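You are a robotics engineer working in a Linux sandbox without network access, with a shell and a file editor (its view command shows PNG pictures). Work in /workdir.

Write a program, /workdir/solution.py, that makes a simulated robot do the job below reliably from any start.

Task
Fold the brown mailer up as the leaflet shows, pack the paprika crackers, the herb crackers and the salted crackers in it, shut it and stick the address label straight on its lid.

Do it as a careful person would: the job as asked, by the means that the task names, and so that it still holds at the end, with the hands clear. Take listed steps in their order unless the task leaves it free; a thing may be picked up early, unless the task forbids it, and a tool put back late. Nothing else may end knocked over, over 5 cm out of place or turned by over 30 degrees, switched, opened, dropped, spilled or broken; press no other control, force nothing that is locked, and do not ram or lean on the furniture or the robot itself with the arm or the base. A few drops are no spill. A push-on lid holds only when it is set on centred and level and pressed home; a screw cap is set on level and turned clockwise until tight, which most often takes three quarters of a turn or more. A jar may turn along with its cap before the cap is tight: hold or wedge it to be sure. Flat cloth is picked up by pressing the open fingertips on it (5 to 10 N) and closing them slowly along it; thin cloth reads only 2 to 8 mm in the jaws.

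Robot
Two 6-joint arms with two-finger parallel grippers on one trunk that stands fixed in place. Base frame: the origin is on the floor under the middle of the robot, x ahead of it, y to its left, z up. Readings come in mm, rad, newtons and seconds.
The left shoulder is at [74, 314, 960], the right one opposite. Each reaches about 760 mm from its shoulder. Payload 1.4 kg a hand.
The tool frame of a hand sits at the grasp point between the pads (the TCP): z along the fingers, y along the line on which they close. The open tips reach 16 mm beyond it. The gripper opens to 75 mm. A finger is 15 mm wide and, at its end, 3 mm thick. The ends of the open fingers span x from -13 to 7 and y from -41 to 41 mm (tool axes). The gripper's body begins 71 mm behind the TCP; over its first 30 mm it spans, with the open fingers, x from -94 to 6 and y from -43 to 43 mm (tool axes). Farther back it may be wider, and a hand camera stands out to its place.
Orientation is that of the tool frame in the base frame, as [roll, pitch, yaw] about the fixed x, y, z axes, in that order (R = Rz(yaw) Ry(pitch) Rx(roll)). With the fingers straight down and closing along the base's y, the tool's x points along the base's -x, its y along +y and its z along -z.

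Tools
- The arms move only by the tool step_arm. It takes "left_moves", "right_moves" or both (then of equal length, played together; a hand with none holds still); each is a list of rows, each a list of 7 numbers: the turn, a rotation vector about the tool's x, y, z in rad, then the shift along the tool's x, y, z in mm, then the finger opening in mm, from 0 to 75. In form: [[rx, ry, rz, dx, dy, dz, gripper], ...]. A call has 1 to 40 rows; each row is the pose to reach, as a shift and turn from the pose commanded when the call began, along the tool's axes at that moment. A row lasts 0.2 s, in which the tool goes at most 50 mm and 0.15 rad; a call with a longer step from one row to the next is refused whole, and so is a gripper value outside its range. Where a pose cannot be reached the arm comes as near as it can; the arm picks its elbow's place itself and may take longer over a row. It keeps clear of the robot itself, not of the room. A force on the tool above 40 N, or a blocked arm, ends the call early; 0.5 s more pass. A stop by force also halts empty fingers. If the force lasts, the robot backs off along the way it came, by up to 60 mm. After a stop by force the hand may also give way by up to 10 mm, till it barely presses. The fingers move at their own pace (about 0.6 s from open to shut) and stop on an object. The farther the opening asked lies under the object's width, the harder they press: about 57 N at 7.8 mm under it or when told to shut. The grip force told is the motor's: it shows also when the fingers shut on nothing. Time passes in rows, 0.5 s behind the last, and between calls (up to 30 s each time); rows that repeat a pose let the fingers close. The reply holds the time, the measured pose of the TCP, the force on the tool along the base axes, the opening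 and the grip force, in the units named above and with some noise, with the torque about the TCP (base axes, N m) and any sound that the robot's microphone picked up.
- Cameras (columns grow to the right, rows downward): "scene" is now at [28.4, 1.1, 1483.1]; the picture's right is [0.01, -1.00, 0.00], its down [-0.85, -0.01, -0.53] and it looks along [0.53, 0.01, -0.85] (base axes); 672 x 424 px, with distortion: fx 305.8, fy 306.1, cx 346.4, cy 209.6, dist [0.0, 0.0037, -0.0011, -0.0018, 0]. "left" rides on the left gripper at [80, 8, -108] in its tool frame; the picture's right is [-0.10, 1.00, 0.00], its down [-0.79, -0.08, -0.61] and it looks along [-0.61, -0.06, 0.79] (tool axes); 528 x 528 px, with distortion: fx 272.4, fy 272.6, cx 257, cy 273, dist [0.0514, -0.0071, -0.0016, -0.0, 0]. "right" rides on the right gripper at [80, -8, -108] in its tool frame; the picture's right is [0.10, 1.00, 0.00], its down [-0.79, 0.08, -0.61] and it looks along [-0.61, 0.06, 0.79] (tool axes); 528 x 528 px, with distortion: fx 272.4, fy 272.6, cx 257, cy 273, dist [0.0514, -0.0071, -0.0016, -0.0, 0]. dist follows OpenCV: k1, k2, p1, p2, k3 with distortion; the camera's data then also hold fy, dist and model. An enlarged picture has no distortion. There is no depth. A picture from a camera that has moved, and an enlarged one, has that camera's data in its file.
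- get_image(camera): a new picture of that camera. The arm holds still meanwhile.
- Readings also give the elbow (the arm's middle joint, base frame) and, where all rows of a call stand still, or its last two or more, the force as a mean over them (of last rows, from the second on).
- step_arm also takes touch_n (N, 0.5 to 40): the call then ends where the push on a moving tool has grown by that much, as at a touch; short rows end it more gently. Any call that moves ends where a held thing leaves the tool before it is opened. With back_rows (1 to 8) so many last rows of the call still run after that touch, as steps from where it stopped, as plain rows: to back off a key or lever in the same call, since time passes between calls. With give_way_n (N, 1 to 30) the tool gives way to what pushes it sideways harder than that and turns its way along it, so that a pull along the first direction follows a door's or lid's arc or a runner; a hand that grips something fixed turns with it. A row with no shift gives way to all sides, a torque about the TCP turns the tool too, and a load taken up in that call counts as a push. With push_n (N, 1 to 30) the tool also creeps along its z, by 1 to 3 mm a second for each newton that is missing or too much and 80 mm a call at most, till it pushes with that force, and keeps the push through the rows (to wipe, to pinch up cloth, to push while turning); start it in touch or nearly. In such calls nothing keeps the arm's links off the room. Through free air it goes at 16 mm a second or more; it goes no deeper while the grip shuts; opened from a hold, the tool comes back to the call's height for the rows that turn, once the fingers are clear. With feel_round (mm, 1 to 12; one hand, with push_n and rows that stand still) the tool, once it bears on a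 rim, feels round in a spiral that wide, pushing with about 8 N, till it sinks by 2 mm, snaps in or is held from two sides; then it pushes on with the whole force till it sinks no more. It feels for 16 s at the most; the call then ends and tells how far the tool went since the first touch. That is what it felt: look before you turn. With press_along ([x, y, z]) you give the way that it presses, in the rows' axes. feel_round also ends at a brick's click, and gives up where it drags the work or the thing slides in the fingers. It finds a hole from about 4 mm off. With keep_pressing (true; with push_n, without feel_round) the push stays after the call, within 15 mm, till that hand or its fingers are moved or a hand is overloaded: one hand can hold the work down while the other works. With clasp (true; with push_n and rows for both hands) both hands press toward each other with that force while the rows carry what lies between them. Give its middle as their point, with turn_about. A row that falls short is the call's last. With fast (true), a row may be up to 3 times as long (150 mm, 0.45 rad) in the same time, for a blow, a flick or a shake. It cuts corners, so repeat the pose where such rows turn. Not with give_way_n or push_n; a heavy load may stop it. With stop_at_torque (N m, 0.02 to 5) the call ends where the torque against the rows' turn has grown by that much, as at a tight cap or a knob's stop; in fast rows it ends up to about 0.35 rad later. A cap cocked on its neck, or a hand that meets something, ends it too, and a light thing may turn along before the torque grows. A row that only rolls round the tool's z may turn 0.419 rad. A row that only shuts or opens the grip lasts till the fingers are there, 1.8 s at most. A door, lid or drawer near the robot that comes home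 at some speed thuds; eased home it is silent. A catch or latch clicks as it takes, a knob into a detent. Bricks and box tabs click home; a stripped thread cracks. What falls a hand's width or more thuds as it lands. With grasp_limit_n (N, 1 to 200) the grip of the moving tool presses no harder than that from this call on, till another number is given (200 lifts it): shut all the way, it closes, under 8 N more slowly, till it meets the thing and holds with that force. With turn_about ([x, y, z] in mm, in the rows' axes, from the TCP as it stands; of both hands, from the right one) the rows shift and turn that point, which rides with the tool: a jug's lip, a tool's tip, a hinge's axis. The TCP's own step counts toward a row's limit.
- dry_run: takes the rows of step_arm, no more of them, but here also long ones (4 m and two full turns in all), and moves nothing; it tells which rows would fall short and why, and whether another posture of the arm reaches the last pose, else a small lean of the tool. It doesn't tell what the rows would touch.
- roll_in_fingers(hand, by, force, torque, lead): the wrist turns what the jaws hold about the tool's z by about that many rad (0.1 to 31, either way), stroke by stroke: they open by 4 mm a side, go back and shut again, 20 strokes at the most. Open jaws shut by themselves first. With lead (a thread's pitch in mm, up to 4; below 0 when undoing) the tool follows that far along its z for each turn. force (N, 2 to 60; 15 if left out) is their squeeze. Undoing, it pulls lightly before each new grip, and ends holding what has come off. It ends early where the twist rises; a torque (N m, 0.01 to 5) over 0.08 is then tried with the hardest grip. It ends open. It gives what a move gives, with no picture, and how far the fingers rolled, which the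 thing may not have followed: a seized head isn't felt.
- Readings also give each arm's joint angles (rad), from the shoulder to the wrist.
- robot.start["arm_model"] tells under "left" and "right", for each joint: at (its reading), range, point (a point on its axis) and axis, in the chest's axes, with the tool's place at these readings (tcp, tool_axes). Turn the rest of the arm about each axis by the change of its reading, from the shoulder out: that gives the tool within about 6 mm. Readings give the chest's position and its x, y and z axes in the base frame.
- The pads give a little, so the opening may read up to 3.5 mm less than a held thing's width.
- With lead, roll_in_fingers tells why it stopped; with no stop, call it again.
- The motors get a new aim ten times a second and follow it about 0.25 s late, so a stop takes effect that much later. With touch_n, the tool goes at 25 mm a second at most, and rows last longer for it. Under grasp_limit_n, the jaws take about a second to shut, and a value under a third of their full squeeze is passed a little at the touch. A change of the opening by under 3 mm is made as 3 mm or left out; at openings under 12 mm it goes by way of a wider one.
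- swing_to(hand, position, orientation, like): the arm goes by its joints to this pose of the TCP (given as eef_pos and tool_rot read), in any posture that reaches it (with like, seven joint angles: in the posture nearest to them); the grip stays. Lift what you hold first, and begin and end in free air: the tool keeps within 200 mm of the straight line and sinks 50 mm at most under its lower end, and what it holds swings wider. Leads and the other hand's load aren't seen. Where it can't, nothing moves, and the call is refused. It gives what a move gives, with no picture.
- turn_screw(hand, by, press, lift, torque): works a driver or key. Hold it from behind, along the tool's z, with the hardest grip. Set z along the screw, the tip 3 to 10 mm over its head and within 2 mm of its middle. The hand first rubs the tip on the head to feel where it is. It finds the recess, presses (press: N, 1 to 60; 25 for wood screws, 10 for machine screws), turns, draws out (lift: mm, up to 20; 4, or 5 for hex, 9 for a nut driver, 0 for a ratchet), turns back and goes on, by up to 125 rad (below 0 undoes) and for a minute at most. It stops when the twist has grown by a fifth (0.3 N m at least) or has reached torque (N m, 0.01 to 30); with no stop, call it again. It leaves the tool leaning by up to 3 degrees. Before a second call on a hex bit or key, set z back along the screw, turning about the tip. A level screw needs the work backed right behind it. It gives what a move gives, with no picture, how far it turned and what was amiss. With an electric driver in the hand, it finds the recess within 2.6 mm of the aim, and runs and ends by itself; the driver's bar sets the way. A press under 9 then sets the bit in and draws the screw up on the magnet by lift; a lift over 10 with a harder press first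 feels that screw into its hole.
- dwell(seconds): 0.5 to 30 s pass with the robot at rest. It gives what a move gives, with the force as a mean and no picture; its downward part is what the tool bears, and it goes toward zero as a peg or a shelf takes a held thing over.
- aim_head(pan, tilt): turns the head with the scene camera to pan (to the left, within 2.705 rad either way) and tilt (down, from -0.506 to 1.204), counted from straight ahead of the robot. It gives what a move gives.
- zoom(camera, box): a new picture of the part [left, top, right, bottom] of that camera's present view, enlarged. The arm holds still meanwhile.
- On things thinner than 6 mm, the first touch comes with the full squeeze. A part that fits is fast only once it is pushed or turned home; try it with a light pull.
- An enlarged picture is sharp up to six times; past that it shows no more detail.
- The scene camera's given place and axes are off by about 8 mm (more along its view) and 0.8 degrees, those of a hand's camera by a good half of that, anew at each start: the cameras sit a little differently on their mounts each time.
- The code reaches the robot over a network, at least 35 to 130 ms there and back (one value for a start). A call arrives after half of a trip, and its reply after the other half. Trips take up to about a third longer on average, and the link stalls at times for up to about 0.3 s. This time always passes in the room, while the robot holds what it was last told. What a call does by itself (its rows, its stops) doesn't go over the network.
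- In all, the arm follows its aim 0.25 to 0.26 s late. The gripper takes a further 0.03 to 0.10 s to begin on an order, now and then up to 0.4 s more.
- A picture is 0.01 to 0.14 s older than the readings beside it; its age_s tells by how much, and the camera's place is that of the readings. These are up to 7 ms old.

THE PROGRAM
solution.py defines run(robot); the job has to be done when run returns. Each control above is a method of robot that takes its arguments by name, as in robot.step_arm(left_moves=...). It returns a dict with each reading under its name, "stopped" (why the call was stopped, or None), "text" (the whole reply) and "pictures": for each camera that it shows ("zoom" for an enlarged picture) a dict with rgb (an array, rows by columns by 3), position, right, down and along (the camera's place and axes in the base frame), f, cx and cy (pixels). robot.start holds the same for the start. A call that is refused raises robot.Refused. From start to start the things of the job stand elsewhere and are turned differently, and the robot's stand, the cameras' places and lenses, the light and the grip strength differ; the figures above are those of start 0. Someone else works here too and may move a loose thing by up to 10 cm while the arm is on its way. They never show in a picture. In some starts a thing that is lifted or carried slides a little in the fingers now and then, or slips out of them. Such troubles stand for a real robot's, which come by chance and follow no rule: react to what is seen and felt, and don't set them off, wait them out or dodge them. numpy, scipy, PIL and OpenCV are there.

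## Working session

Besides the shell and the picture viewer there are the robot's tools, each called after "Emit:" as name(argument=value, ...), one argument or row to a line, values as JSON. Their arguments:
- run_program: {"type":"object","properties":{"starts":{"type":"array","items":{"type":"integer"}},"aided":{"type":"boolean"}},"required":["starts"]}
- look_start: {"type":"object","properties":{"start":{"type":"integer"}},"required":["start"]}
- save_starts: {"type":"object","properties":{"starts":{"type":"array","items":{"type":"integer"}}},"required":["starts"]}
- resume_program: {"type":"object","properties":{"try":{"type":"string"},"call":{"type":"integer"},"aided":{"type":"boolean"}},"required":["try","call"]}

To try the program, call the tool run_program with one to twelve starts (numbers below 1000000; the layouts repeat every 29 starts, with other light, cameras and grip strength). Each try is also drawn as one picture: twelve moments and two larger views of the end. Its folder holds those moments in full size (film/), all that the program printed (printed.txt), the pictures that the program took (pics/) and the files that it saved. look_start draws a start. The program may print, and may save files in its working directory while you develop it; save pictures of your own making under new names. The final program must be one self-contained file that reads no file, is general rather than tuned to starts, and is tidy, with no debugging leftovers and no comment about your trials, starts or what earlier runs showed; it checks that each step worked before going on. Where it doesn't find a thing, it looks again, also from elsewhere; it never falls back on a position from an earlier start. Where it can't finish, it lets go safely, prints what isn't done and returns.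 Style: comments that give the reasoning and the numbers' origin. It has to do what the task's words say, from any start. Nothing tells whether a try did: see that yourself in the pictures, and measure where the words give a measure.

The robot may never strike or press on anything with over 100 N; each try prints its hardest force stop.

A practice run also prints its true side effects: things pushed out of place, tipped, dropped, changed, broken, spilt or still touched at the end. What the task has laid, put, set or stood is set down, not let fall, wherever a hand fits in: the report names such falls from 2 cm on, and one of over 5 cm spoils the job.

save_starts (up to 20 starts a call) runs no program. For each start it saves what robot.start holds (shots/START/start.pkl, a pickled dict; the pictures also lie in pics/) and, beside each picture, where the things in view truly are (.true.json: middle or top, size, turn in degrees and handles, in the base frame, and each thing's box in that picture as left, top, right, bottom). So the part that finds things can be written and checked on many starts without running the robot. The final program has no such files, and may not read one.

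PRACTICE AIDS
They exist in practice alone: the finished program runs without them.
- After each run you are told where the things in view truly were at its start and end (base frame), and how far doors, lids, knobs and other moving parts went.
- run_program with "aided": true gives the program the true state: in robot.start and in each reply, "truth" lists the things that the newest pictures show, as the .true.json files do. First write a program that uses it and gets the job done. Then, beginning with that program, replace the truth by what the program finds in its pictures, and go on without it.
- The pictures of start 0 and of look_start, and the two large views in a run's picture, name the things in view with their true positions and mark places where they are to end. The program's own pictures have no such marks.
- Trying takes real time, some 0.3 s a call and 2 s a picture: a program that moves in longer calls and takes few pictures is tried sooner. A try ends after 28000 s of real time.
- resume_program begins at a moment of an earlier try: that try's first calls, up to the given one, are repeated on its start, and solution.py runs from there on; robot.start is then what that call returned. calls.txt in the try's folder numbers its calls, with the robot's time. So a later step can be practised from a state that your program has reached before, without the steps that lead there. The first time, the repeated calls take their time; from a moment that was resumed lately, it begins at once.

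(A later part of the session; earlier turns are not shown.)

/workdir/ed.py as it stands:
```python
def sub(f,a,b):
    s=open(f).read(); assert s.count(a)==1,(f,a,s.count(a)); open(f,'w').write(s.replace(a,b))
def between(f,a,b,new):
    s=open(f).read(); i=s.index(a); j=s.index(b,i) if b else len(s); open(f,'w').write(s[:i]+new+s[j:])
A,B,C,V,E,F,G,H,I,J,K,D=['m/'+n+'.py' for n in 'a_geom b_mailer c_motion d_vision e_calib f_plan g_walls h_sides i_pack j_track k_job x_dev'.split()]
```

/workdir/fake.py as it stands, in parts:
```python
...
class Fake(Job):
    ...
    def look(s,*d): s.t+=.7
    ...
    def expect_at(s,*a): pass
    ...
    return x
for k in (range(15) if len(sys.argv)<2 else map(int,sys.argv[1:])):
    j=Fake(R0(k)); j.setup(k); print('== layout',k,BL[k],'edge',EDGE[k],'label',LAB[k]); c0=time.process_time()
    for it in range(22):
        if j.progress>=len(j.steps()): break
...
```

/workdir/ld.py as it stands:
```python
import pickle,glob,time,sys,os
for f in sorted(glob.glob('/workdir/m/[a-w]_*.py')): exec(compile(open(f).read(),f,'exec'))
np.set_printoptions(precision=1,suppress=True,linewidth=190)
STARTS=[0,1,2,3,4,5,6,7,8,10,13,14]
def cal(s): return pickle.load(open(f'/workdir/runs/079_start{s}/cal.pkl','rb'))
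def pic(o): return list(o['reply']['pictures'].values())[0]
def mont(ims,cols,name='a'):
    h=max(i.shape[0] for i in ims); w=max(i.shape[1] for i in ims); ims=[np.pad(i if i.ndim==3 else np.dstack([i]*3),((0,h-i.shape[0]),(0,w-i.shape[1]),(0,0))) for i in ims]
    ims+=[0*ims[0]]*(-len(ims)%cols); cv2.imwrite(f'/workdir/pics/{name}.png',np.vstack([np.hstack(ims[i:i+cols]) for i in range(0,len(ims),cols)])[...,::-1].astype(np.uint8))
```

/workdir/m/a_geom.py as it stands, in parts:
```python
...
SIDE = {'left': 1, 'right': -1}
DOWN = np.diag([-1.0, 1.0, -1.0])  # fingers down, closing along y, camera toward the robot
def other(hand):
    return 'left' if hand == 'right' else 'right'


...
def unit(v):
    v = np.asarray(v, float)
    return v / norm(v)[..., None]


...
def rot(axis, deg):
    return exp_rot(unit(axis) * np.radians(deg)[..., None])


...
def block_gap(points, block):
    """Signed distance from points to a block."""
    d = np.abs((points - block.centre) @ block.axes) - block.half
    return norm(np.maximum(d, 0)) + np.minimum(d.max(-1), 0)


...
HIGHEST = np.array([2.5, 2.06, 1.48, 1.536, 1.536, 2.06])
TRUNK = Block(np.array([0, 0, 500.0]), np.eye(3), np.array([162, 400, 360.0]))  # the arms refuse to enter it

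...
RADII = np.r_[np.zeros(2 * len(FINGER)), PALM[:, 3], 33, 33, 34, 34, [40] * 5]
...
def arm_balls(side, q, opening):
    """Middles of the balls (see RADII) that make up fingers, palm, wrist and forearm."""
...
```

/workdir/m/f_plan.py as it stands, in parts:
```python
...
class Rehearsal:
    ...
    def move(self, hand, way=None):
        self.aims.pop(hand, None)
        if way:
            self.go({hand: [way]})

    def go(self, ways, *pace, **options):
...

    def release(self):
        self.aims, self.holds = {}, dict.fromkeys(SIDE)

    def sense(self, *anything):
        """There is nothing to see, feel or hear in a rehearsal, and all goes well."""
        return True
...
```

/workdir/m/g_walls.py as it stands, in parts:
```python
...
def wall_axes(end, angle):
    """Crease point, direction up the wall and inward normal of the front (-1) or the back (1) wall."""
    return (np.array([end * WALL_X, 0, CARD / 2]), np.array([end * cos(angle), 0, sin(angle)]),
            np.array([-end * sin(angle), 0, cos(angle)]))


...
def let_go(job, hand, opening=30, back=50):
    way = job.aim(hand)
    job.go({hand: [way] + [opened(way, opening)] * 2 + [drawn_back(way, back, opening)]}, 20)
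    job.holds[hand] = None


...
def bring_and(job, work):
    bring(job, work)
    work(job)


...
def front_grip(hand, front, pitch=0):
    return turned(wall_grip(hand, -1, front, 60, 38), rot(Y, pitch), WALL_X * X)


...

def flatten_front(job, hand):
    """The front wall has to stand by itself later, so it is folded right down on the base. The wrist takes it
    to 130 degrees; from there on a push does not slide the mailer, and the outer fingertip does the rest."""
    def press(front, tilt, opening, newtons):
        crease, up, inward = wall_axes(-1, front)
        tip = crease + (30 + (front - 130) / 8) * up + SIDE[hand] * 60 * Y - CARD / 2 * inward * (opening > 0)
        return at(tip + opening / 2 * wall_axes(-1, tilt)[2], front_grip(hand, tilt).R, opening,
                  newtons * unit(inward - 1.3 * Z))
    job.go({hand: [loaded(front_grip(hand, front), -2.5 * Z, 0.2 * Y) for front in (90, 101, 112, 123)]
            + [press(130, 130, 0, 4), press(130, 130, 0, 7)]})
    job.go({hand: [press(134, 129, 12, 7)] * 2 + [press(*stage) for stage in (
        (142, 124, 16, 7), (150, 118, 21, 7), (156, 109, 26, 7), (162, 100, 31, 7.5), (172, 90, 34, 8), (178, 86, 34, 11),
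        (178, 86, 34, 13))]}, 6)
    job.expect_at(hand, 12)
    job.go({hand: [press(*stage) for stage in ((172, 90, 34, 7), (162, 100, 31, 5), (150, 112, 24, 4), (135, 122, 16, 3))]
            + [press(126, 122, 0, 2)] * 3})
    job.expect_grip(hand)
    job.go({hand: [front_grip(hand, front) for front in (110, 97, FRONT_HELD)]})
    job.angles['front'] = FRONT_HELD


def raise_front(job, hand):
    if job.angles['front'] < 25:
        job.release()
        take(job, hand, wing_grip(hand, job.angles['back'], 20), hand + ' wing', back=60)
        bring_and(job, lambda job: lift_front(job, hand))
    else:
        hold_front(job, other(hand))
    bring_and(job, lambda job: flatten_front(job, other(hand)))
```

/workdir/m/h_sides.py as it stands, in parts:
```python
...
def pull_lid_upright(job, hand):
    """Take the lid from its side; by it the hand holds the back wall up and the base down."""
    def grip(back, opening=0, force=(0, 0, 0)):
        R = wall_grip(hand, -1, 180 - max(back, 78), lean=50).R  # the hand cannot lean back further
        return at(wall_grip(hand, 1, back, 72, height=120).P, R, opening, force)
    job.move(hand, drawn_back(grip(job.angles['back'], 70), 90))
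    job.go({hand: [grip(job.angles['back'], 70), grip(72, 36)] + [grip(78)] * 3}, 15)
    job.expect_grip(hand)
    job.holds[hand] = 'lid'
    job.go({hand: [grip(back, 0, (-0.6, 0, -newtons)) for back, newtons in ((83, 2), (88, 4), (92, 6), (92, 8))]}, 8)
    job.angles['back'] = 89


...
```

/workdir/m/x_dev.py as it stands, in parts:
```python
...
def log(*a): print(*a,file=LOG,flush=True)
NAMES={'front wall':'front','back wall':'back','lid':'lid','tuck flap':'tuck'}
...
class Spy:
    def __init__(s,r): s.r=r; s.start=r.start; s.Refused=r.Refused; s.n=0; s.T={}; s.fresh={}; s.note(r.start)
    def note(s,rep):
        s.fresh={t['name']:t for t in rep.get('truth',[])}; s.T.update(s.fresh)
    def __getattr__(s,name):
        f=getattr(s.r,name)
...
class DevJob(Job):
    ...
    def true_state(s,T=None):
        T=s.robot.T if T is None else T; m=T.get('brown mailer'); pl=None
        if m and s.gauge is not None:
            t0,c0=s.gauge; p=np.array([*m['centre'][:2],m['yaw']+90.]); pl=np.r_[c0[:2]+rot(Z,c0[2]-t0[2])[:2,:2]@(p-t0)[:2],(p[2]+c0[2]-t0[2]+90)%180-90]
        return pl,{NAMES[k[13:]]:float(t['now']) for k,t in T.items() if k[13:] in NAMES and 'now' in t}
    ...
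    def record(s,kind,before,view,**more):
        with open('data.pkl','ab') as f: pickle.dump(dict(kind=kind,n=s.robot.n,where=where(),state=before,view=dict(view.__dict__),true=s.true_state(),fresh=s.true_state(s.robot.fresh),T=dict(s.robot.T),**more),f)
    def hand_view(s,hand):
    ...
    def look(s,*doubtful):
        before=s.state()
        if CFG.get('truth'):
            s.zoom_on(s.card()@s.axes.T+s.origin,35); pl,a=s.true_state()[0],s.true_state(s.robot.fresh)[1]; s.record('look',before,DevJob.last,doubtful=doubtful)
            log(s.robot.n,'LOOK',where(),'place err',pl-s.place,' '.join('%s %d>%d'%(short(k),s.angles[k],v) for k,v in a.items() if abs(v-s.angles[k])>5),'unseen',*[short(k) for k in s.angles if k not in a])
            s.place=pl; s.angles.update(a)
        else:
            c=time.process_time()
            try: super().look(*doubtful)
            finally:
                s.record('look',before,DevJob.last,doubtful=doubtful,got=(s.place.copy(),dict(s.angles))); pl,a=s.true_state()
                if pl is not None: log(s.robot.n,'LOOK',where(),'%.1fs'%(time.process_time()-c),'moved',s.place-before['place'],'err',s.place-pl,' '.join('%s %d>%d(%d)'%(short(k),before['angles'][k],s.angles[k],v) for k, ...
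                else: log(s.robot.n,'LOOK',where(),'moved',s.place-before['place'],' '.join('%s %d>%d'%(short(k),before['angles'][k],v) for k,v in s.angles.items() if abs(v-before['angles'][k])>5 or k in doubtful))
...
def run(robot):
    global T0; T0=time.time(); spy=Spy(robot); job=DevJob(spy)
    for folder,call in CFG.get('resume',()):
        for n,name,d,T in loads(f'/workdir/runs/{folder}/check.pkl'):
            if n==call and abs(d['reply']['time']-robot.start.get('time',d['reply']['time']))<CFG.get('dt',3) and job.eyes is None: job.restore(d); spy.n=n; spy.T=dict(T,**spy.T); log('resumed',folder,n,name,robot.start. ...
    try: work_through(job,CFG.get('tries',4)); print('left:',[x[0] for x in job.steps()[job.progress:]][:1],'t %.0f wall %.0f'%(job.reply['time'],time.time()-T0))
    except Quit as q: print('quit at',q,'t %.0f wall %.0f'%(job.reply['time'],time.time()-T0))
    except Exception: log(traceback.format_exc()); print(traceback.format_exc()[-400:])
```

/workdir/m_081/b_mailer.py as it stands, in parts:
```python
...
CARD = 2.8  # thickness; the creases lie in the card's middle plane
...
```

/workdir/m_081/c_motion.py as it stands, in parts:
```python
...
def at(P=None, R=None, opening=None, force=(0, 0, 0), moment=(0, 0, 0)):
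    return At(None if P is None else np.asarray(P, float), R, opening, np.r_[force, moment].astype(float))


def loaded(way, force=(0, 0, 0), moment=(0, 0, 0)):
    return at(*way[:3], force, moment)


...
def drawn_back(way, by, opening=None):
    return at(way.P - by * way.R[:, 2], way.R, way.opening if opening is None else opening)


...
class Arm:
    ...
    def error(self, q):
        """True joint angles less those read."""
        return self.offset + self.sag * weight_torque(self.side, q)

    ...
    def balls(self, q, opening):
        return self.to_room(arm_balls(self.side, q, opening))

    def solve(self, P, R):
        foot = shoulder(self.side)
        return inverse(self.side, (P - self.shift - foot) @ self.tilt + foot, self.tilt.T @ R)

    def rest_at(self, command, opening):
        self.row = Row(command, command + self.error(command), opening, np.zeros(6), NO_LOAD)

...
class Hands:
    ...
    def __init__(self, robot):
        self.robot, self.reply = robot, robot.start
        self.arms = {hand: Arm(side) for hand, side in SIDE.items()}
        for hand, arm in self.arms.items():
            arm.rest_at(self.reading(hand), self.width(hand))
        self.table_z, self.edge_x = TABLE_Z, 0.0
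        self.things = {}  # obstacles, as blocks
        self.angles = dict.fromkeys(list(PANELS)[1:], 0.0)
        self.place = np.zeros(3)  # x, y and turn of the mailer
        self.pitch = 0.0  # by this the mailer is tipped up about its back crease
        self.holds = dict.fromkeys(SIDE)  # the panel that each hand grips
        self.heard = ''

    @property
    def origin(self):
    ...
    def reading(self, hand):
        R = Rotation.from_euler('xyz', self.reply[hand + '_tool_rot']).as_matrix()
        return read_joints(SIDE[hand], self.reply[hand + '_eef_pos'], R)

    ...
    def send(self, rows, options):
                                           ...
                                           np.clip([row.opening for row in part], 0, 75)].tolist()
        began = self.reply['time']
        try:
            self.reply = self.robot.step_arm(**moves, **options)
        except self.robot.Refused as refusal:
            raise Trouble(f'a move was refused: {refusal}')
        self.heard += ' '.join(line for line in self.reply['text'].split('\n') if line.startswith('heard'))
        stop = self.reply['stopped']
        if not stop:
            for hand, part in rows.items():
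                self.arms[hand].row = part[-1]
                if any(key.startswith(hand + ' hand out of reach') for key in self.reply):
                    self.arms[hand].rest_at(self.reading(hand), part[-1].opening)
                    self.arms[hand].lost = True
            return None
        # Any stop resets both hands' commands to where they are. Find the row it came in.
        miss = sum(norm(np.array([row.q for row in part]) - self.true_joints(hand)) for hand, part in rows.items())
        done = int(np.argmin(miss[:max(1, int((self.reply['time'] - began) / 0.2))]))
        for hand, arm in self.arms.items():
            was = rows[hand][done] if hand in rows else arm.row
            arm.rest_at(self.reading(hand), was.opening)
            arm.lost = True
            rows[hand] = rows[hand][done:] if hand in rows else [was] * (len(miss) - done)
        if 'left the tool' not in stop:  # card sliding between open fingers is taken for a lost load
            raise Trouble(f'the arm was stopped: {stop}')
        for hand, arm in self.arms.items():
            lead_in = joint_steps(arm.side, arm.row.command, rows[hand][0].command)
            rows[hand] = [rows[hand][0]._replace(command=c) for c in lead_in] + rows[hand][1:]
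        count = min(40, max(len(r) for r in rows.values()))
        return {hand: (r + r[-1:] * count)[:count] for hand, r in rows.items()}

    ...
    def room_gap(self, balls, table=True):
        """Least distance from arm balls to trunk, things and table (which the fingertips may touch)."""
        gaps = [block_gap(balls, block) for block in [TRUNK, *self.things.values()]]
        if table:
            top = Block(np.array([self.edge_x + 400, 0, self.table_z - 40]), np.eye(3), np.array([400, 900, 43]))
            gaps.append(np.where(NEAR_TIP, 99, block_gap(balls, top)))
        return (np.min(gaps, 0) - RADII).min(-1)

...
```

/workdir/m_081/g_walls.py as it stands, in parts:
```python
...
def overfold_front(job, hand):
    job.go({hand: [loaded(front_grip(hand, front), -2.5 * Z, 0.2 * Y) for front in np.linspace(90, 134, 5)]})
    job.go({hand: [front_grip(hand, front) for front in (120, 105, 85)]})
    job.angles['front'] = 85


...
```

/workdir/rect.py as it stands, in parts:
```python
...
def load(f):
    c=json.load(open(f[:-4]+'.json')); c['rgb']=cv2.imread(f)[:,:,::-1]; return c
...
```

Emit:
run_program(
  starts=[0,5],
  aided=true,
)

```text
start 0: the program ran to its end; ended at 270 s after 127 calls; force stops 0; side effects: mailer lid is still touched; mailer right dust is still touched; mailer left side is still touched; mailer left inner is still touched; picture: runs/082_start0/film.png
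truly, at the start (base frame, mm): brown mailer middle [451.0, -2.0, 741.0], turned -77.0 degrees; paprika crackers middle [433.0, 319.0, 753.0], turned -85.0 degrees; brown mailer inside top [455.0, -1.0, 743.0], turned -77.0 degrees; herb crackers middle [508.0, 321.0, 753.0], turned -92.0 degrees; salted crackers middle [582.0, 324.0, 753.0], turned -86.0 degrees; address label middle [492.0, -350.0, 815.0], turned -90.0 degrees; brown mailer front wall middle [368.0, -22.0, 741.0], turned to 0.0 degrees (shut 90.0, open 0.0); brown mailer right front ear middle [397.0, -138.0, 741.0], turned to -0.0 degrees (shut 90.0, open 0.0); brown mailer left front ear middle [341.0, 95.0, 741.0], turned to -0.0 degrees (shut 90.0, open 0.0); brown mailer right outer wall middle [480.0, -126.0, 741.0], turned to -0.0 degrees (shut 90.0, open 0.0); brown mailer right wall top middle [488.0, -157.0, 741.0], turned to 0.0 degrees (shut 90.0, open 0.0); brown mailer right inner wall middle [495.0, -188.0, 741.0], turned to 0.0 degrees (shut 90.0, open 0.0); brown mailer left outer wall middle [421.0, 122.0, 741.0], turned to -0.0 degrees (shut 90.0, open 0.0); brown mailer left wall top middle [414.0, 154.0, 741.0], turned to 0.0 degrees (shut 90.0, open 0.0); order tray middle [508.0, 321.0, 746.0], turned -88.0 degrees; brown mailer back wall middle [534.0, 18.0, 741.0], turned to -0.0 degrees (shut 90.0, open 0.0)
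truly, at the end (base frame, mm): brown mailer middle [431.0, -49.0, 741.0], turned -105.0 degrees; paprika crackers middle [433.0, 319.0, 753.0], turned -85.0 degrees; brown mailer inside top [435.0, -50.0, 743.0], turned -105.0 degrees; herb crackers middle [508.0, 321.0, 753.0], turned -92.0 degrees; salted crackers middle [583.0, 324.0, 753.0], turned -86.0 degrees; address label middle [492.0, -350.0, 815.0], turned -90.0 degrees; brown mailer left wall top middle [456.0, 44.0, 803.0], turned to 21.3 degrees (shut 90.0, open 0.0); brown mailer left inner wall middle [451.0, 23.0, 786.0], turned to 111.4 degrees (shut 90.0, open 0.0); brown mailer right lid wing middle [456.0, -168.0, 855.0], turned to 3.8 degrees (shut 90.0, open 0.0); brown mailer left outer wall middle [457.0, 46.0, 771.0], turned to 90.4 degrees (shut 90.0, open 0.0); brown mailer left front ear middle [410.0, 55.0, 778.0], turned to 90.7 degrees (shut 90.0, open 0.0); brown mailer left back ear middle [488.0, 34.0, 771.0], turned to 90.0 degrees (shut 90.0, open 0.0); brown mailer lid middle [486.0, -64.0, 854.0], turned to 7.7 degrees (shut 90.0, open 0.0); brown mailer left lid wing middle [519.0, 39.0, 855.0], turned to -11.0 degrees (shut 90.0, open 0.0); brown mailer right back ear middle [437.0, -155.0, 771.0], turned to 76.0 degrees (shut 90.0, open 0.0); brown mailer tuck flap middle [481.0, -63.0, 934.0], turned to 0.5 degrees (shut 90.0, open 0.0)
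truly, parts that move: brown mailer front wall turns from 90 (shut) to 0 (open) degrees: 0 at the start, -4.3 to 128.4 on the way, 64.4 at the end; brown mailer right front ear turns from 90 (shut) to 0 (open) degrees: -0 at the start, -0 to 145.1 on the way, 76.7 at the end; brown mailer left front ear turns from 90 (shut) to 0 (open) degrees: -0 at the start, -0 to 144 on the way, 90.7 at the end; brown mailer right outer wall turns from 90 (shut) to 0 (open) degrees: -0 at the start, -0 to 89.5 on the way, 29.1 at the end; brown mailer right wall top turns from 90 (shut) to 0 (open) degrees: 0 at the start, 0 to 9.6 on the way, 1.3 at the end; brown mailer right inner wall turns from 90 (shut) to 0 (open) degrees: 0 at the start, 0 to 8.7 on the way, 1.4 at the end; brown mailer left outer wall turns from 90 (shut) to 0 (open) degrees: -0 at the start, -1.6 to 90.7 on the way, 90.4 at the end; brown mailer left wall top turns from 90 (shut) to 0 (open) degrees: 0 at the start, -0.3 to 48.9 on the way, 21.3 at the end
raise the front wall: the left hand has not got where it should be
quit at roll the left side over: the left hand has not got what it should hold t 270 wall 1032

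start 5: the program ran to its end; ended at 223 s after 110 calls; force stops 0; side effects: none; picture: runs/082_start5/film.png
truly, at the start (base frame, mm): brown mailer middle [450.0, -120.0, 741.0], turned -90.0 degrees; paprika crackers middle [415.0, 313.0, 753.0], turned -174.0 degrees; brown mailer inside top [454.0, -120.0, 743.0], turned -90.0 degrees; herb crackers middle [419.0, 238.0, 753.0], turned 179.0 degrees; salted crackers middle [422.0, 163.0, 753.0], turned -175.0 degrees; address label middle [442.0, -450.0, 815.0], turned -90.0 degrees; brown mailer right front ear middle [366.0, -240.0, 741.0], turned to -0.0 degrees (shut 90.0, open 0.0); brown mailer front wall middle [365.0, -120.0, 741.0], turned to 0.0 degrees (shut 90.0, open 0.0); brown mailer right outer wall middle [450.0, -248.0, 741.0], turned to -0.0 degrees (shut 90.0, open 0.0); brown mailer right wall top middle [450.0, -280.0, 741.0], turned to 0.0 degrees (shut 90.0, open 0.0); brown mailer right inner wall middle [450.0, -312.0, 741.0], turned to 0.0 degrees (shut 90.0, open 0.0); brown mailer left front ear middle [366.0, 0.0, 741.0], turned to -0.0 degrees (shut 90.0, open 0.0); brown mailer right back ear middle [534.0, -240.0, 741.0], turned to 0.0 degrees (shut 90.0, open 0.0); brown mailer back wall middle [536.0, -120.0, 741.0], turned to -0.0 degrees (shut 90.0, open 0.0); brown mailer left outer wall middle [450.0, 8.0, 741.0], turned to -0.0 degrees (shut 90.0, open 0.0); brown mailer left wall top middle [450.0, 40.0, 741.0], turned to 0.0 degrees (shut 90.0, open 0.0)
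truly, at the end (base frame, mm): brown mailer middle [419.0, -204.0, 741.0], turned -112.0 degrees; paprika crackers middle [415.0, 313.0, 753.0], turned -174.0 degrees; brown mailer inside top [423.0, -205.0, 743.0], turned -112.0 degrees; herb crackers middle [419.0, 238.0, 753.0], turned 179.0 degrees; salted crackers middle [422.0, 163.0, 753.0], turned -175.0 degrees; address label middle [442.0, -450.0, 815.0], turned -90.0 degrees; brown mailer right lid wing middle [502.0, -353.0, 827.0], turned to -4.9 degrees (shut 90.0, open 0.0); order tray middle [419.0, 238.0, 746.0], turned -177.0 degrees; brown mailer tuck flap middle [589.0, -272.0, 888.0], turned to -1.0 degrees (shut 90.0, open 0.0); brown mailer right back ear middle [434.0, -318.0, 778.0], turned to 76.9 degrees (shut 90.0, open 0.0); brown mailer lid middle [540.0, -252.0, 827.0], turned to -1.1 degrees (shut 90.0, open 0.0); brown mailer right front ear middle [339.0, -281.0, 777.0], turned to 73.8 degrees (shut 90.0, open 0.0); label feeder middle [485.0, -450.0, 777.0], turned -90.0 degrees; brown mailer right inner wall middle [348.0, -382.0, 742.0], turned to -0.1 degrees (shut 90.0, open 0.0); brown mailer right wall top middle [360.0, -352.0, 742.0], turned to -0.3 degrees (shut 90.0, open 0.0); brown mailer right outer wall middle [372.0, -322.0, 742.0], turned to 0.4 degrees (shut 90.0, open 0.0)
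truly, parts that move: brown mailer right front ear turns from 90 (shut) to 0 (open) degrees: -0 at the start, -0 to 146.8 on the way, 73.8 at the end; brown mailer front wall turns from 90 (shut) to 0 (open) degrees: 0 at the start, -3.9 to 128.8 on the way, 65.7 at the end; brown mailer right outer wall turns from 90 (shut) to 0 (open) degrees: -0 at the start, -1.3 to 2.6 on the way, 0.4 at the end; brown mailer right wall top turns from 90 (shut) to 0 (open) degrees: 0 at the start, -0.3 to 0.9 on the way, -0.3 at the end; brown mailer right inner wall turns from 90 (shut) to 0 (open) degrees: 0 at the start, -0.1 to 0.7 on the way, -0.1 at the end; brown mailer left front ear turns from 90 (shut) to 0 (open) degrees: -0 at the start, -0 to 147 on the way, 73.7 at the end; brown mailer right back ear turns from 90 (shut) to 0 (open) degrees: 0 at the start, -0.4 to 153.1 on the way, 76.9 at the end; brown mailer back wall turns from 90 (shut) to 0 (open) degrees: -0 at the start, -1.6 to 61.4 on the way, 50 at the end
raise the front wall: the right hand has not got where it should be
left: ['raise the right side'] t 223 wall 808
```

```bash
cd /workdir; for s in 0 5; do echo START $s; sed -n '/overfold_back x/,/fold the.*ears/p' runs/082_start$s/log.txt | cut -c1-190 | head -32; done; echo; sed -n '/raise the right side/,$p' runs/082_start5/log.txt | cut -c1-190 | head -24
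```

```text
START 0
32 52s raise_back/overfold_back x1 L(-12,197,11) e(-2,-1,-2) F(-2,0,0) w64.2   
33 54s raise_back/overfold_back x9 L(-12,197,3) e(-2,2,0) F(-2,1,19) w63.8   
34 59s raise_back/overfold_back x19 R(-54,-70,77) e(8,-7,0) F(3,0,1) w24.2 L=7 off(-12,9,-1) tilt 0  
35 62s raise_back/overfold_back x15 R(102,-105,118) e(-1,-1,0) F(-2,0,1) w36.1 L=1 rw=9  
36 64s raise_back/overfold_back x6 L(-12,197,53) e(2,0,0) F(1,0,0) w64.2 R(93,-155,139) e(0,-1,0) F(1,1,0) w36.1 lw=-11  
37 LOOK _run_code/raise_back place err [-9. 12. -1.] lw 0>-11 unseen F B L T rfe ro rt
===== raise the front wall call 37 t 64 wall 213 [430.9   9.2 -18.9]
38 65s take/move x1 R(98,-154,127) e(-1,-1,0) F(1,0,0) w36.1 off(0,0,0) tilt 0  
39 68s raise_front/take x7 R(108,-99,103) e(-1,0,-1) F(0,0,1) w2.0 rw=19  
carry right [430.9   9.2 -18.9] -> [400.  -10.8 -10. ]
40 70s carry/carry x6 R(108,-99,103) e(2,1,3) F(-1,1,0) w2.0 rw=15 off(7,7,-4) tilt 1  
41 72s raise_front/lift_front x7 R(160,-98,50) e(-1,0,-1) F(-3,0,1) w2.0 B=54 rw=27 off(8,2,0) tilt 34  
42 75s take/move x10 L(-87,97,125) e(-2,2,-3) F(0,1,0) w56.1   
43 78s lift_front/take x7 L(-61,60,86) e(9,-2,6) F(-1,1,3) w2.2 F=16 B=58 off(9,1,0) tilt 38  
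44 80s lift_front/let_go x7 R(165,-158,86) e(-3,-1,-8) F(-1,0,0) w24.0 rw=13 off(11,0,1) tilt 39  
45 83s lift_front/move x11 R(62,-372,337) e(-1,0,2) F(0,0,1) w24.0   
46 85s raise_front/lift_front x6 L(-62,60,31) e(9,-4,6) F(0,0,3) w2.2 F=72 B=55 off(9,-4,-1) tilt 5  
carry left [400.  -10.8 -10. ] -> [430.  -20.8  30. ]
47 89s carry/carry x15 L(-62,60,31) e(6,-7,7) F(0,1,1) w2.2   
48 92s raise_front/flatten_front x11 L(-37,60,24) e(6,0,-4) F(-3,0,6) w2.2 F=128 off(7,0,0) tilt 0  
49 96s raise_front/flatten_front x15 L(-4,60,5) e(-23,6,-2) F(-4,0,13) w33.2 F=65 off(33,1,-5) tilt 0  
TROUBLE raise the front wall the left hand has not got where it should be
51 98s recover/let_go x9 L(-7,97,52) e(-1,-1,-1) F(1,-1,-1) w57.4 off(40,-1,-5) tilt 0  
52 102s park/move x12 L(179,368,339) e(-1,0,1) F(0,0,-1) w57.4   
53 LOOK _run_code/recover place err [34.9 19.1 -4.9]  unseen F B L lfe rbe ro rt rw
===== fold the right ears in call 53 t 102 wall 345 [464.9  -1.7  25.1]
START 5
32 52s raise_back/overfold_back x1 R(-12,-197,11) e(-3,-1,-1) F(0,0,2) w63.4   
33 54s raise_back/overfold_back x9 R(-12,-197,3) e(-3,-2,3) F(-2,1,21) w63.1   
34 59s raise_back/overfold_back x19 L(-54,70,77) e(10,5,2) F(2,1,2) w24.3 ro=-1 lw=13 L=6 off(-7,-3,1) tilt 0  
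35 62s raise_back/overfold_back x15 L(102,105,118) e(2,1,-1) F(-2,2,0) w36.1 B=61 L=1  
36 64s raise_back/overfold_back x6 R(-12,-197,53) e(0,-1,2) F(1,-1,0) w63.4 L(93,155,139) e(3,0,-2) F(1,0,0) w36.1 rw=-4  
37 LOOK _run_code/raise_back place err [-7.  -3.1  1. ] lw 8>13 unseen F B T lfe lo li
===== raise the front wall call 37 t 64 wall 207 [ 334.7 -142.1    2.5]
38 65s take/move x1 L(98,154,127) e(2,-1,-2) F(0,0,1) w36.1 off(0,0,0) tilt 0  
39 68s raise_front/take x7 L(108,99,103) e(3,-1,-2) F(-2,1,0) w2.1 lw=20  
carry left [ 334.7 -142.1    2.5] -> [ 370.  -132.1    5. ]
40 70s carry/carry x3 L(108,99,103) e(-1,0,-2) F(-2,0,0) w2.1 B=58 off(-7,-1,-1) tilt 0  
41 72s raise_front/lift_front x7 L(160,98,50) e(0,0,-5) F(-3,0,1) w2.1 B=51 lw=27 off(5,-1,-1) tilt 32  
42 75s take/move x10 R(-87,-97,125) e(-1,0,-2) F(1,0,2) w56.6   
43 78s lift_front/take x8 R(-61,-60,86) e(6,1,3) F(0,0,0) w2.2 F=17 B=54 off(8,0,0) tilt 36  
44 80s lift_front/let_go x7 L(165,158,86) e(0,1,-9) F(1,-1,-1) w24.1 lw=13  
45 83s lift_front/move x11 L(84,514,336) e(4,1,-2) F(-1,0,0) w24.1   
46 85s raise_front/lift_front x6 R(-62,-60,31) e(7,1,3) F(0,0,3) w2.2 F=73 off(7,2,0) tilt 4  
carry right [ 370.  -132.1    5. ] -> [ 400.  -122.1  -50. ]
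47 90s carry/carry x21 R(-62,-60,31) e(7,4,3) F(0,-1,2) w2.2 ro=1  
48 93s raise_front/flatten_front x11 R(-37,-60,24) e(5,-1,-3) F(-2,0,6) w2.1 F=128 off(6,-2,-1) tilt 0  
49 97s raise_front/flatten_front x15 R(-4,-60,5) e(-16,-8,-2) F(-5,-6,26) w33.3 F=77 off(26,-2,3) tilt 0  
TROUBLE raise the front wall the right hand has not got where it should be
51 99s recover/let_go x8 R(-7,-97,52) e(-1,0,1) F(0,0,-1) w57.6 F=67 off(36,-1,4) tilt 0  
52 103s park/move x9 R(200,-176,343) e(2,0,-2) F(0,-1,-1) w57.6   
53 LOOK _run_code/recover place err [ 22.7 -28.2   4.5] B 61>55 unseen F lfe lbe lo lt li lw rfe
===== fold the left ears in call 53 t 103 wall 334 [ 422.7 -150.4  -45.5]

===== raise the right side call 87 t 191 wall 684 [ 364.5 -126.9    0.5]
carry left [ 364.5 -126.9    0.5] -> [ 400.  -176.9  -20. ]
88 194s carry/carry x9 L(-63,43,31) e(1,1,1) F(-1,2,0) w2.5 off(-2,0,-1) tilt 0  
89 LOOK raise_flap/lift_flap place err [-2.   0.3 -0.5]  unseen L T lw rt ri rw
90 197s lift_flap/move x10 R(0,-250,80) e(0,2,-1) F(0,0,1) w0.0 off(0,-1,0) tilt 0  
91 198s raise_flap/lift_flap x2 L(-62,50,44) e(3,0,0) F(1,-1,-1) w2.5 lo=10 off(2,1,0) tilt 11  
92 199s raise_flap/lift_flap x9 R(-1,-242,50) e(0,0,0) F(-1,-1,0) w0.0    right hand out of reach, approached as far as the arm can
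93 200s raise_flap/lift_flap x5 R(-1,-242,50) e(0,0,0) F(0,0,0) w0.0 L(-62,43,31) e(2,4,8) F(-1,1,1) w2.5 lo=5 off(1,1,0) tilt 6   right hand out of reach, approached as far as the arm can
94 200s raise_flap/lift_flap x12 R(-2,-240,50) e(0,0,0) F(0,0,1) w0.0    right hand out of reach, approached as far as the arm can
95 201s raise_flap/lift_flap x13 R(-2,-240,50) e(0,0,0) F(1,1,1) w0.0    right hand out of reach, approached as far as the arm can
96 204s raise_flap/move x10 R(70,-200,343) e(-2,0,1) F(-1,-1,-2) w0.0   
98 LOOK _run_code/raise_flap place err [1. 0. 0.] lo 0>5 ro 42>0 unseen L T lw rt ri rw
===== raise the right side call 98 t 205 wall 747 [ 399.  -176.6  -20.5]
99 LOOK raise_flap/lift_flap place err [1. 0. 0.]  unseen L T lw rt ri rw
100 208s lift_flap/move x10 R(0,-250,80) e(-4,0,-1) F(1,-1,-1) w0.0   
101 210s raise_flap/lift_flap x3 L(-63,49,44) e(19,-3,30) F(3,-1,-1) w2.5 F=74 lo=9 lt=4 li=3 off(16,-9,-1) tilt 21  
102 211s raise_flap/lift_flap x9 R(-3,-243,49) e(0,0,0) F(1,0,1) w0.0    right hand out of reach, approached as far as the arm can
103 212s raise_flap/lift_flap x5 R(-3,-243,49) e(0,0,0) F(0,0,0) w0.0 L(-63,42,31) e(19,-4,43) F(-2,0,0) w2.5 F=69 off(17,-15,-1) tilt 19   right hand out of reach, approached as far as the 
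104 213s raise_flap/lift_flap x12 R(-3,-243,49) e(0,0,0) F(0,-1,0) w0.0    right hand out of reach, approached as far as the arm can
105 214s raise_flap/lift_flap x13 R(-3,-243,49) e(0,0,0) F(-1,0,1) w0.0    right hand out of reach, approached as far as the arm can
106 216s raise_flap/move x10 R(68,-201,343) e(1,0,-1) F(0,0,-1) w0.0   
108 LOOK _run_code/raise_flap place err [ 10.2 -19.9  -1. ] F 83>69 ro 42>0 unseen L T lw rt ri rw
109 219s release/let_go x8 L(-87,91,92) e(26,11,56) F(0,0,0) w40.6 F=65 B=50 lo=0 lt=1 li=1 off(9,-2,0) tilt 0  
110 223s release/move x16 L(-215,543,336) e(17,65,-125) F(1,2,1) w40.6   
```

```bash
cd /workdir; sed -n '88,95p' runs/082_start5/calls.txt; cat > t10.py <<'E'
exec(open('ld.py').read())
def loads(path):
    with open(path,'rb') as f:
        while True:
            try: yield pickle.load(f)
            except EOFError: return
for r in loads('runs/082_start5/data.pkl'):
    if r['n']==98: break
st=r['state']; print([k for k in st['reply']]); 
a=Arm(-1); a.__dict__.update(st['arms']['right']); 
pl=np.array([400,-176.9,-20]); A=rot(Z,pl[2]); O=np.r_[pl[:2],740.7]; R=rot(X,48)@rot(Y,-15)@DOWN
for y,z in((250,80),(242,50),(242,45),(232,9),(198,9)):
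    q,room=a.solve(O+A@[0,-y,z],A@R); c=q-a.error(q); B=arm_balls(-1,c,0.); g=block_gap(B,TRUNK)-RADII; i=g.argmin()
    g2=block_gap(a.balls(q,0.),TRUNK)-RADII
    print(y,z,np.degrees(c),'room %.2f'%room,'gap cmd %.0f true %.0f'%(g[i],g2.min()),i-len(RADII),B[i], np.degrees(a.error(q)))
E
python3 t10.py; sed -n '/===== roll/,$p' runs/082_start0/log.txt | cut -c1-200
```

```text
88 194.1 s step_arm
89 194.1 s zoom
90 196.7 s step_arm
91 197.7 s step_arm
92 198.9 s step_arm
93 199.7 s step_arm
94 200.5 s step_arm
95 201.3 s step_arm
['stopped', 'text', 'time', 'left_eef_pos', 'left_tool_rot', 'left_ft_force', 'left_moment', 'left_grip_width', 'left_finger_force', 'left_joint angles', 'left_elbow', 'right_eef_pos', 'right_tool_rot', 'right_ft_force', 'right_moment', 'right_grip_width', 'right_finger_force', 'right_joint angles', 'right_elbow', 'chest position', 'chest axes', 'head pan, tilt']
250 80 [-48.4  28.9  28.2  45.1  45.9 -25. ] room 0.69 gap cmd 46 true 45 -10 [ 187.9 -440.1  895.7] [-0.3  0.9 -0.1 -2.   2.4 -1.5]
242 50 [-47.2  33.   30.8  37.1  46.1 -23.2] room 0.69 gap cmd 30 true 32 -10 [ 190.4 -432.8  865.5] [-0.3  0.9 -0.2 -2.   2.4 -1.5]
242 45 [-47.2  33.8  31.   36.1  46.1 -23.2] room 0.69 gap cmd 29 true 32 -10 [ 190.3 -432.8  860.5] [-0.3  0.9 -0.2 -2.   2.4 -1.5]
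232 9 [-45.6  39.6  33.   26.5  46.4 -20.9] room 0.69 gap cmd 25 true 27 -10 [ 193.4 -423.6  824.3] [-0.3  0.9 -0.2 -2.   2.4 -1.5]
198 9 [-39.7  37.   38.9  16.3  46.8 -11.8] room 0.68 gap cmd 29 true 26 -10 [ 205.3 -391.6  822.9] [-0.3  0.9 -0.2 -2.   2.4 -1.5]
===== roll the left side over call 113 t 239 wall 896 [425.  -50.8 -13.9]
carry left [425.  -50.8 -13.9] -> [420.  -50.8 -15. ]
114 241s carry/carry x4 L(-66,59,31) e(7,-3,5) F(1,0,0) w2.6 off(3,2,0) tilt 0  
115 243s first/bear x6 L(-66,59,31) e(5,-2,3) F(0,0,11) w2.6   
116 LOOK roll_side/first place err [ 3.  -0.   0.1]  unseen L T rbe rt ri rw
117 246s pull_lid_upright/move x14 R(136,-141,157) e(-3,-1,0) F(-1,-1,-1) w70.2 off(0,0,0) tilt 0  
118 250s first/pull_lid_upright x12 R(81,-72,119) e(1,-1,0) F(0,0,-1) w2.2 rw=3  
119 252s first/pull_lid_upright x7 R(52,-72,121) e(3,-2,-2) F(2,0,6) w2.2 lo=24 L=8 rbe=76  
120 254s first/let_go x7 L(-73,83,74) e(0,2,0) F(1,0,0) w29.7 F=64  
121 259s stand_flap_up/move x16 L(-5,224,75) e(-2,1,-3) F(-1,0,-1) w0.0 ro=29 B=85  
122 260s roll_over/stand_flap_up x4 L(-5,196,30) e(1,1,0) F(0,1,0) w0.0   
123 262s roll_over/stand_flap_up x9 L(-5,121,87) e(0,2,-1) F(0,0,0) w56.1 lfe=88 lo=88 lt=4 lbe=89 off(-2,0,0) tilt 0  
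124 265s roll_over/stand_flap_up x10 L(-5,79,50) e(-3,4,5) F(-2,3,6) w56.1 lfe=97 lt=48 li=50 lbe=93  
125 268s roll_over/fold_inner_down x9 L(-5,89,19) e(4,-6,22) F(-6,2,16) w30.6 lfe=90 lt=22 li=109 lbe=89  
126 270s roll_over/seat x9 L(-5,94,17) e(5,-9,25) F(-5,2,10) w29.3   
TROUBLE roll the left side over the left hand has not got what it should hold
```

```bash
cd /workdir; cat >> ld.py <<'E'
def loads(path):
    with open(path,'rb') as f:
        while True:
            try: yield pickle.load(f)
            except EOFError: return
E
python3 - <<'E'
exec(open('ld.py').read())
prev=None
for r in list(loads('runs/082_start0/data.pkl'))[3:9]:
    print(r['n'],len(r['fresh'][1]),sorted(r['fresh'][1]), [k for k in r['T'] if 'mailer' not in k])
print(r['T']['brown mailer front wall']); print(r['T']['brown mailer'])
E
ls runs/082_start0/pics | head -12
```

```text
27 10 ['back', 'front', 'left back ear', 'left front ear', 'left outer', 'left top', 'lid', 'right back ear', 'right wing', 'tuck'] ['paprika crackers', 'herb crackers', 'salted crackers', 'address label', 'order tray', 'label feeder']
37 9 ['left back ear', 'left front ear', 'left inner', 'left outer', 'left top', 'left wing', 'right back ear', 'right inner', 'right wing'] ['paprika crackers', 'herb crackers', 'salted crackers', 'address label', 'order tray', 'label feeder']
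50 10 ['back', 'front', 'left back ear', 'left front ear', 'left inner', 'left outer', 'left top', 'left wing', 'right front ear', 'right outer'] ['paprika crackers', 'herb crackers', 'salted crackers', 'address label', 'order tray', 'label feeder']
53 8 ['left back ear', 'left inner', 'left outer', 'left top', 'left wing', 'right front ear', 'right inner', 'tuck'] ['paprika crackers', 'herb crackers', 'salted crackers', 'address label', 'order tray', 'label feeder']
54 8 ['left back ear', 'left inner', 'left outer', 'left top', 'left wing', 'right front ear', 'right inner', 'tuck'] ['paprika crackers', 'herb crackers', 'salted crackers', 'address label', 'order tray', 'label feeder']
60 10 ['back', 'front', 'left back ear', 'left front ear', 'left inner', 'left outer', 'left top', 'lid', 'right front ear', 'right outer'] ['paprika crackers', 'herb crackers', 'salted crackers', 'address label', 'order tray', 'label feeder']
{'name': 'brown mailer front wall', 'centre': [362.0, -10.0, 770.0], 'moves': 'turns', 'axis': [-0.01, 1.0, 0.0], 'pivot': [365.0, -10.0, 741.0], 'now': 84.0, 'shut_open': [90.0, 0.0]}
{'name': 'brown mailer', 'centre': [421.0, -9.0, 741.0], 'size': [196.0, 113.0, 3.0], 'yaw': -89.0, 'tilt': 0, 'foot_top_z': [740.0, 743.0]}
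000_left.json
000_left.png
000_right.json
000_right.png
000_scene.json
000_scene.png
004_scene.json
004_scene.png
005_zoom.json
005_zoom.png
009_zoom.json
009_zoom.png
```

```bash
cd /workdir; python3 - <<'E'
from ed import *
between(G,'def flatten_front','def raise_front','''def overfold_front(job, hand, furthest):
    job.go({hand: [loaded(front_grip(hand, front), -2.5 * Z, 0.2 * Y) for front in np.linspace(90, furthest, 5)]})
    job.angles['front'] = furthest - 2


def flatten_front(job, hand, furthest=124):
    """The front wall has to stand by itself later, so it is folded right down on the base. The holder's wrist takes it
    part of the way; then this hand bears on its top edge with the slanting back of its fingers, and so does not slide it."""
    holder, s = other(hand), SIDE[hand]

    def press(front, newtons, lift=0):
        crease, up, inward = wall_axes(-1, front)
        forward = np.clip((172 - front) * 0.8, 0, 20)
        gap = 4 + max(0, 21 * np.tan(np.radians(132 + forward - front)))
        return at(crease + 36 * up - gap * inward + s * 42 * Y + lift * Z, rot(X, -s * 18) @ rot(Y, forward) @ DOWN, 0,
                  newtons * unit([forward / 80, 0, -1]))
    overfold_front(job, holder, furthest)
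    job.look()
    front = furthest - 2
    job.move(hand, press(front, 0, 45))
    job.go({hand: [press(front, 0, 10)]}, 15)
    job.go({hand: [press(front, 2), press(front, 4.5)]}, 4)
    let_go(job, holder, 26, 75)
    job.go({hand: [press(angle, 5.5) for angle in np.linspace(front, 172, 7)[1:]] + [press(178, 9), press(178, 12)]}, 6)
    job.expect_at(hand, 14)
    job.go({hand: [press(*stage) for stage in ((165, 4), (145, 3), (125, 1.5), (105, 0), (95, 0, 12), (95, 0, 50))]}, 12)
    job.angles['front'] = 92
    job.park()
    job.look('front', 'back')


def flatten_solo(job, hand):
    hand = other(hand)
    def press(front, tilt, opening, newtons):
        crease, up, inward = wall_axes(-1, front)
        tip = crease + (30 + (front - 150) / 5) * up + SIDE[hand] * 60 * Y - CARD / 2 * inward * (opening > 0)
        return at(tip + opening / 2 * wall_axes(-1, tilt)[2], front_grip(hand, tilt).R, opening,
                  newtons * unit([0.28, 0, -1]))
    overfold_front(job, hand, 142)
    job.go({hand: [press(150, 150, 0, 4), press(150, 150, 0, 7.5)]})
    job.go({hand: [press(156, 146, 8, 7.5)] * 2 + [press(*stage) for stage in (
        (160, 134, 15, 7.5), (164, 118, 24, 7.5), (168, 102, 31, 7.5), (172, 90, 34, 8), (178, 86, 34, 11),
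        (178, 86, 34, 13))]}, 6)
    job.expect_at(hand, 14)
    job.go({hand: [press(*stage) for stage in ((172, 90, 34, 7), (160, 90, 40, 5), (140, 90, 50, 3), (115, 88, 50, 1), (90, 85, 50, 0))]
            + [drawn_back(press(90, 85, 50, 0), 60)]}, 12)
    job.holds[hand] = None
    job.angles['front'] = 92
    job.park()
    job.look('front', 'back')


def FLATTEN(job, hand):
    flatten_front(job, hand)


''')
sub(G,"bring_and(job, lambda job: flatten_front(job, other(hand)))","bring_and(job, lambda job: FLATTEN(job, hand))")
sub(F,'''    def release(self):
        self.aims, self.holds = {}, dict.fromkeys(SIDE)
''','''    def release(self):
        self.aims, self.holds = {}, dict.fromkeys(SIDE)

    park = release
''')
sub(A,"np.array([162, 400, 360.0])","np.array([166, 700, 360.0])")
sub(H,"((83, 2), (88, 4), (92, 6), (92, 8))","((84, 2), (90, 4), (95, 6), (95, 8))")
sub(C,'''        if not stop:
            for hand, part in rows.items():
                self.arms[hand].row = part[-1]
                if any(key.startswith(hand + ' hand out of reach') for key in self.reply):
                    self.arms[hand].rest_at(self.reading(hand), part[-1].opening)
                    self.arms[hand].lost = True
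            return None
''','''        if not stop and any('out of reach' in key for key in self.reply):
            self.margin += 8  # the robot guards its trunk more widely than was thought
            stop = 'a pose is out of reach'
        if not stop:
            for hand, part in rows.items():
                self.arms[hand].row = part[-1]
            return None
''')
sub(C,"        self.heard = ''\n","        self.heard = ''\n        self.margin = 0.0  # extra distance to keep from the trunk\n")
sub(C,"gaps = [block_gap(balls, block) for block in [TRUNK, *self.things.values()]]","gaps = [block_gap(balls, TRUNK) - self.margin] + [block_gap(balls, block) for block in self.things.values()]")
sub(C,"        if 'left the tool' not in stop:  # card sliding between open fingers is taken for a lost load\n","        # Card that slides between open fingers is taken for a lost load; that is harmless.\n        if 'left the tool' not in stop or any(self.arms[hand].burden for hand in rows):\n")
# dev
sub(D,"s.T={}; s.fresh={};","s.T={}; s.fresh={}; s.age={};")
sub(D,"s.T.update(s.fresh)\n","s.T.update(s.fresh); s.age.update(dict.fromkeys(s.fresh,s.n))\n")
sub(D,"s.true_state(s.robot.fresh)[1]; s.record","s.true_state({k:t for k,t in s.robot.T.items() if s.robot.age.get(k,0)>=s.robot.n-(2 if NAMES.get(k[13:]) in doubtful else 0)})[1]; s.record")
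sub(D,"T=dict(s.robot.T),**more","T=dict(s.robot.T),age=dict(s.robot.age),**more")
open(D,'a').write('''
def FLATTEN(job,hand):
    global VARIANT
    if isinstance(job,Job):
        VARIANT=(FIRST.get(tuple(np.round(job.gauge[0][:2]).astype(int)),0)+getattr(job,'flats',0))%3; job.flats=getattr(job,'flats',0)+1; log('VARIANT',VARIANT)
    else: VARIANT=(FIRST.get(tuple(np.round(JOB.gauge[0][:2]).astype(int)),0)+getattr(JOB,'flats',0))%3
    [flatten_front,lambda j,h:flatten_front(j,h,143),flatten_solo][VARIANT](job,hand)
FIRST={(451,-2):0,(408,-48):0,(350,-6):0,(477,116):1,(450,-120):1,(455,-81):1,(434,-57):2,(426,41):2}
''')
sub(D,"global T0; T0=time.time(); spy=Spy(robot); job=DevJob(spy)","global T0,JOB; T0=time.time(); spy=Spy(robot); JOB=job=DevJob(spy)")
E
cp fake.py fake2.py; sed -i 's/^for k in (range/FLATTEN=[flatten_front,lambda j,h:flatten_front(j,h,143),flatten_solo][int(os.environ["V"])]\nfor k in (range/; s/for it in range(22)/for it in range(2)/' fake2.py
(V=0 timeout 500 python3 fake2.py 0 1 10 2 5 13 > f1.txt 2>&1 &  V=1 timeout 500 python3 fake2.py 2 5 13  > f2.txt 2>&1;V=2 timeout 500 python3 fake2.py 3 4 >> f2.txt 2>&1; wait); cat f1.txt f2.txt | grep -E "front|back.*\[|Err" | cut -c1-190
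```

```text
  raise front wall  43s+ 2 ->(400,-36,5)
  raise front wall  45s+ 2 ->(410,-18,20) ->(350,-18,0)
  raise front wall  46s+ 3 ->(390,-26,20) ->(310,-16,5)
  raise front wall  44s+ 1 ->(420,106,-10) [257 l:j3=0.04@8/18] ->(400,86,0)
  raise back wall  59s+ 2 [210 r:j3=0.05@24/25] ->(440,-124,30)
  raise front wall  46s+ 2 [68 r:j2=0.16@4/9] ->(370,-134,5) [70 ] ->(350,-134,-5)
  raise back wall  58s+ 2 [61 r:feeder=11@16] ->(430,-71,25)
  raise front wall  45s+ 2 ->(420,-81,10) [182 l:jE=0.16@13/18 r:j3=0.19@8/18 card:tray=9] ->(400,-71,-5)
  raise front wall  43s+ 2 ->(420,106,-10) [3214 l:j3=-0.46@8/17 r:jE=0.06@6/17 card:feeder=5] ->(400,76,5) limit@flatten_front=-9
  raise back wall  59s+ 2 [210 r:j3=0.05@24/25] ->(440,-124,30)
  raise front wall  46s+ 3 [68 r:j2=0.16@4/9] ->(370,-134,5) [1269 l:jE=0.19@6/17 r:j3=-0.21@8/17 r:feeder=7@8] ->(350,-134,-5) limit@flatten_front=-9
  raise back wall  58s+ 2 [61 r:feeder=11@16] ->(430,-71,25)
  raise front wall  44s+ 2 ->(420,-81,10) [2894 l:j3=0.09@6/17 r:j3=-0.46@8/17 card:tray=9] ->(400,-71,-5) limit@flatten_front=-9
  raise front wall  37s+ 2 ->(420,-57,15) ->(430,-57,-50)
  raise front wall  35s+ 2 ->(400,-9,40)
```

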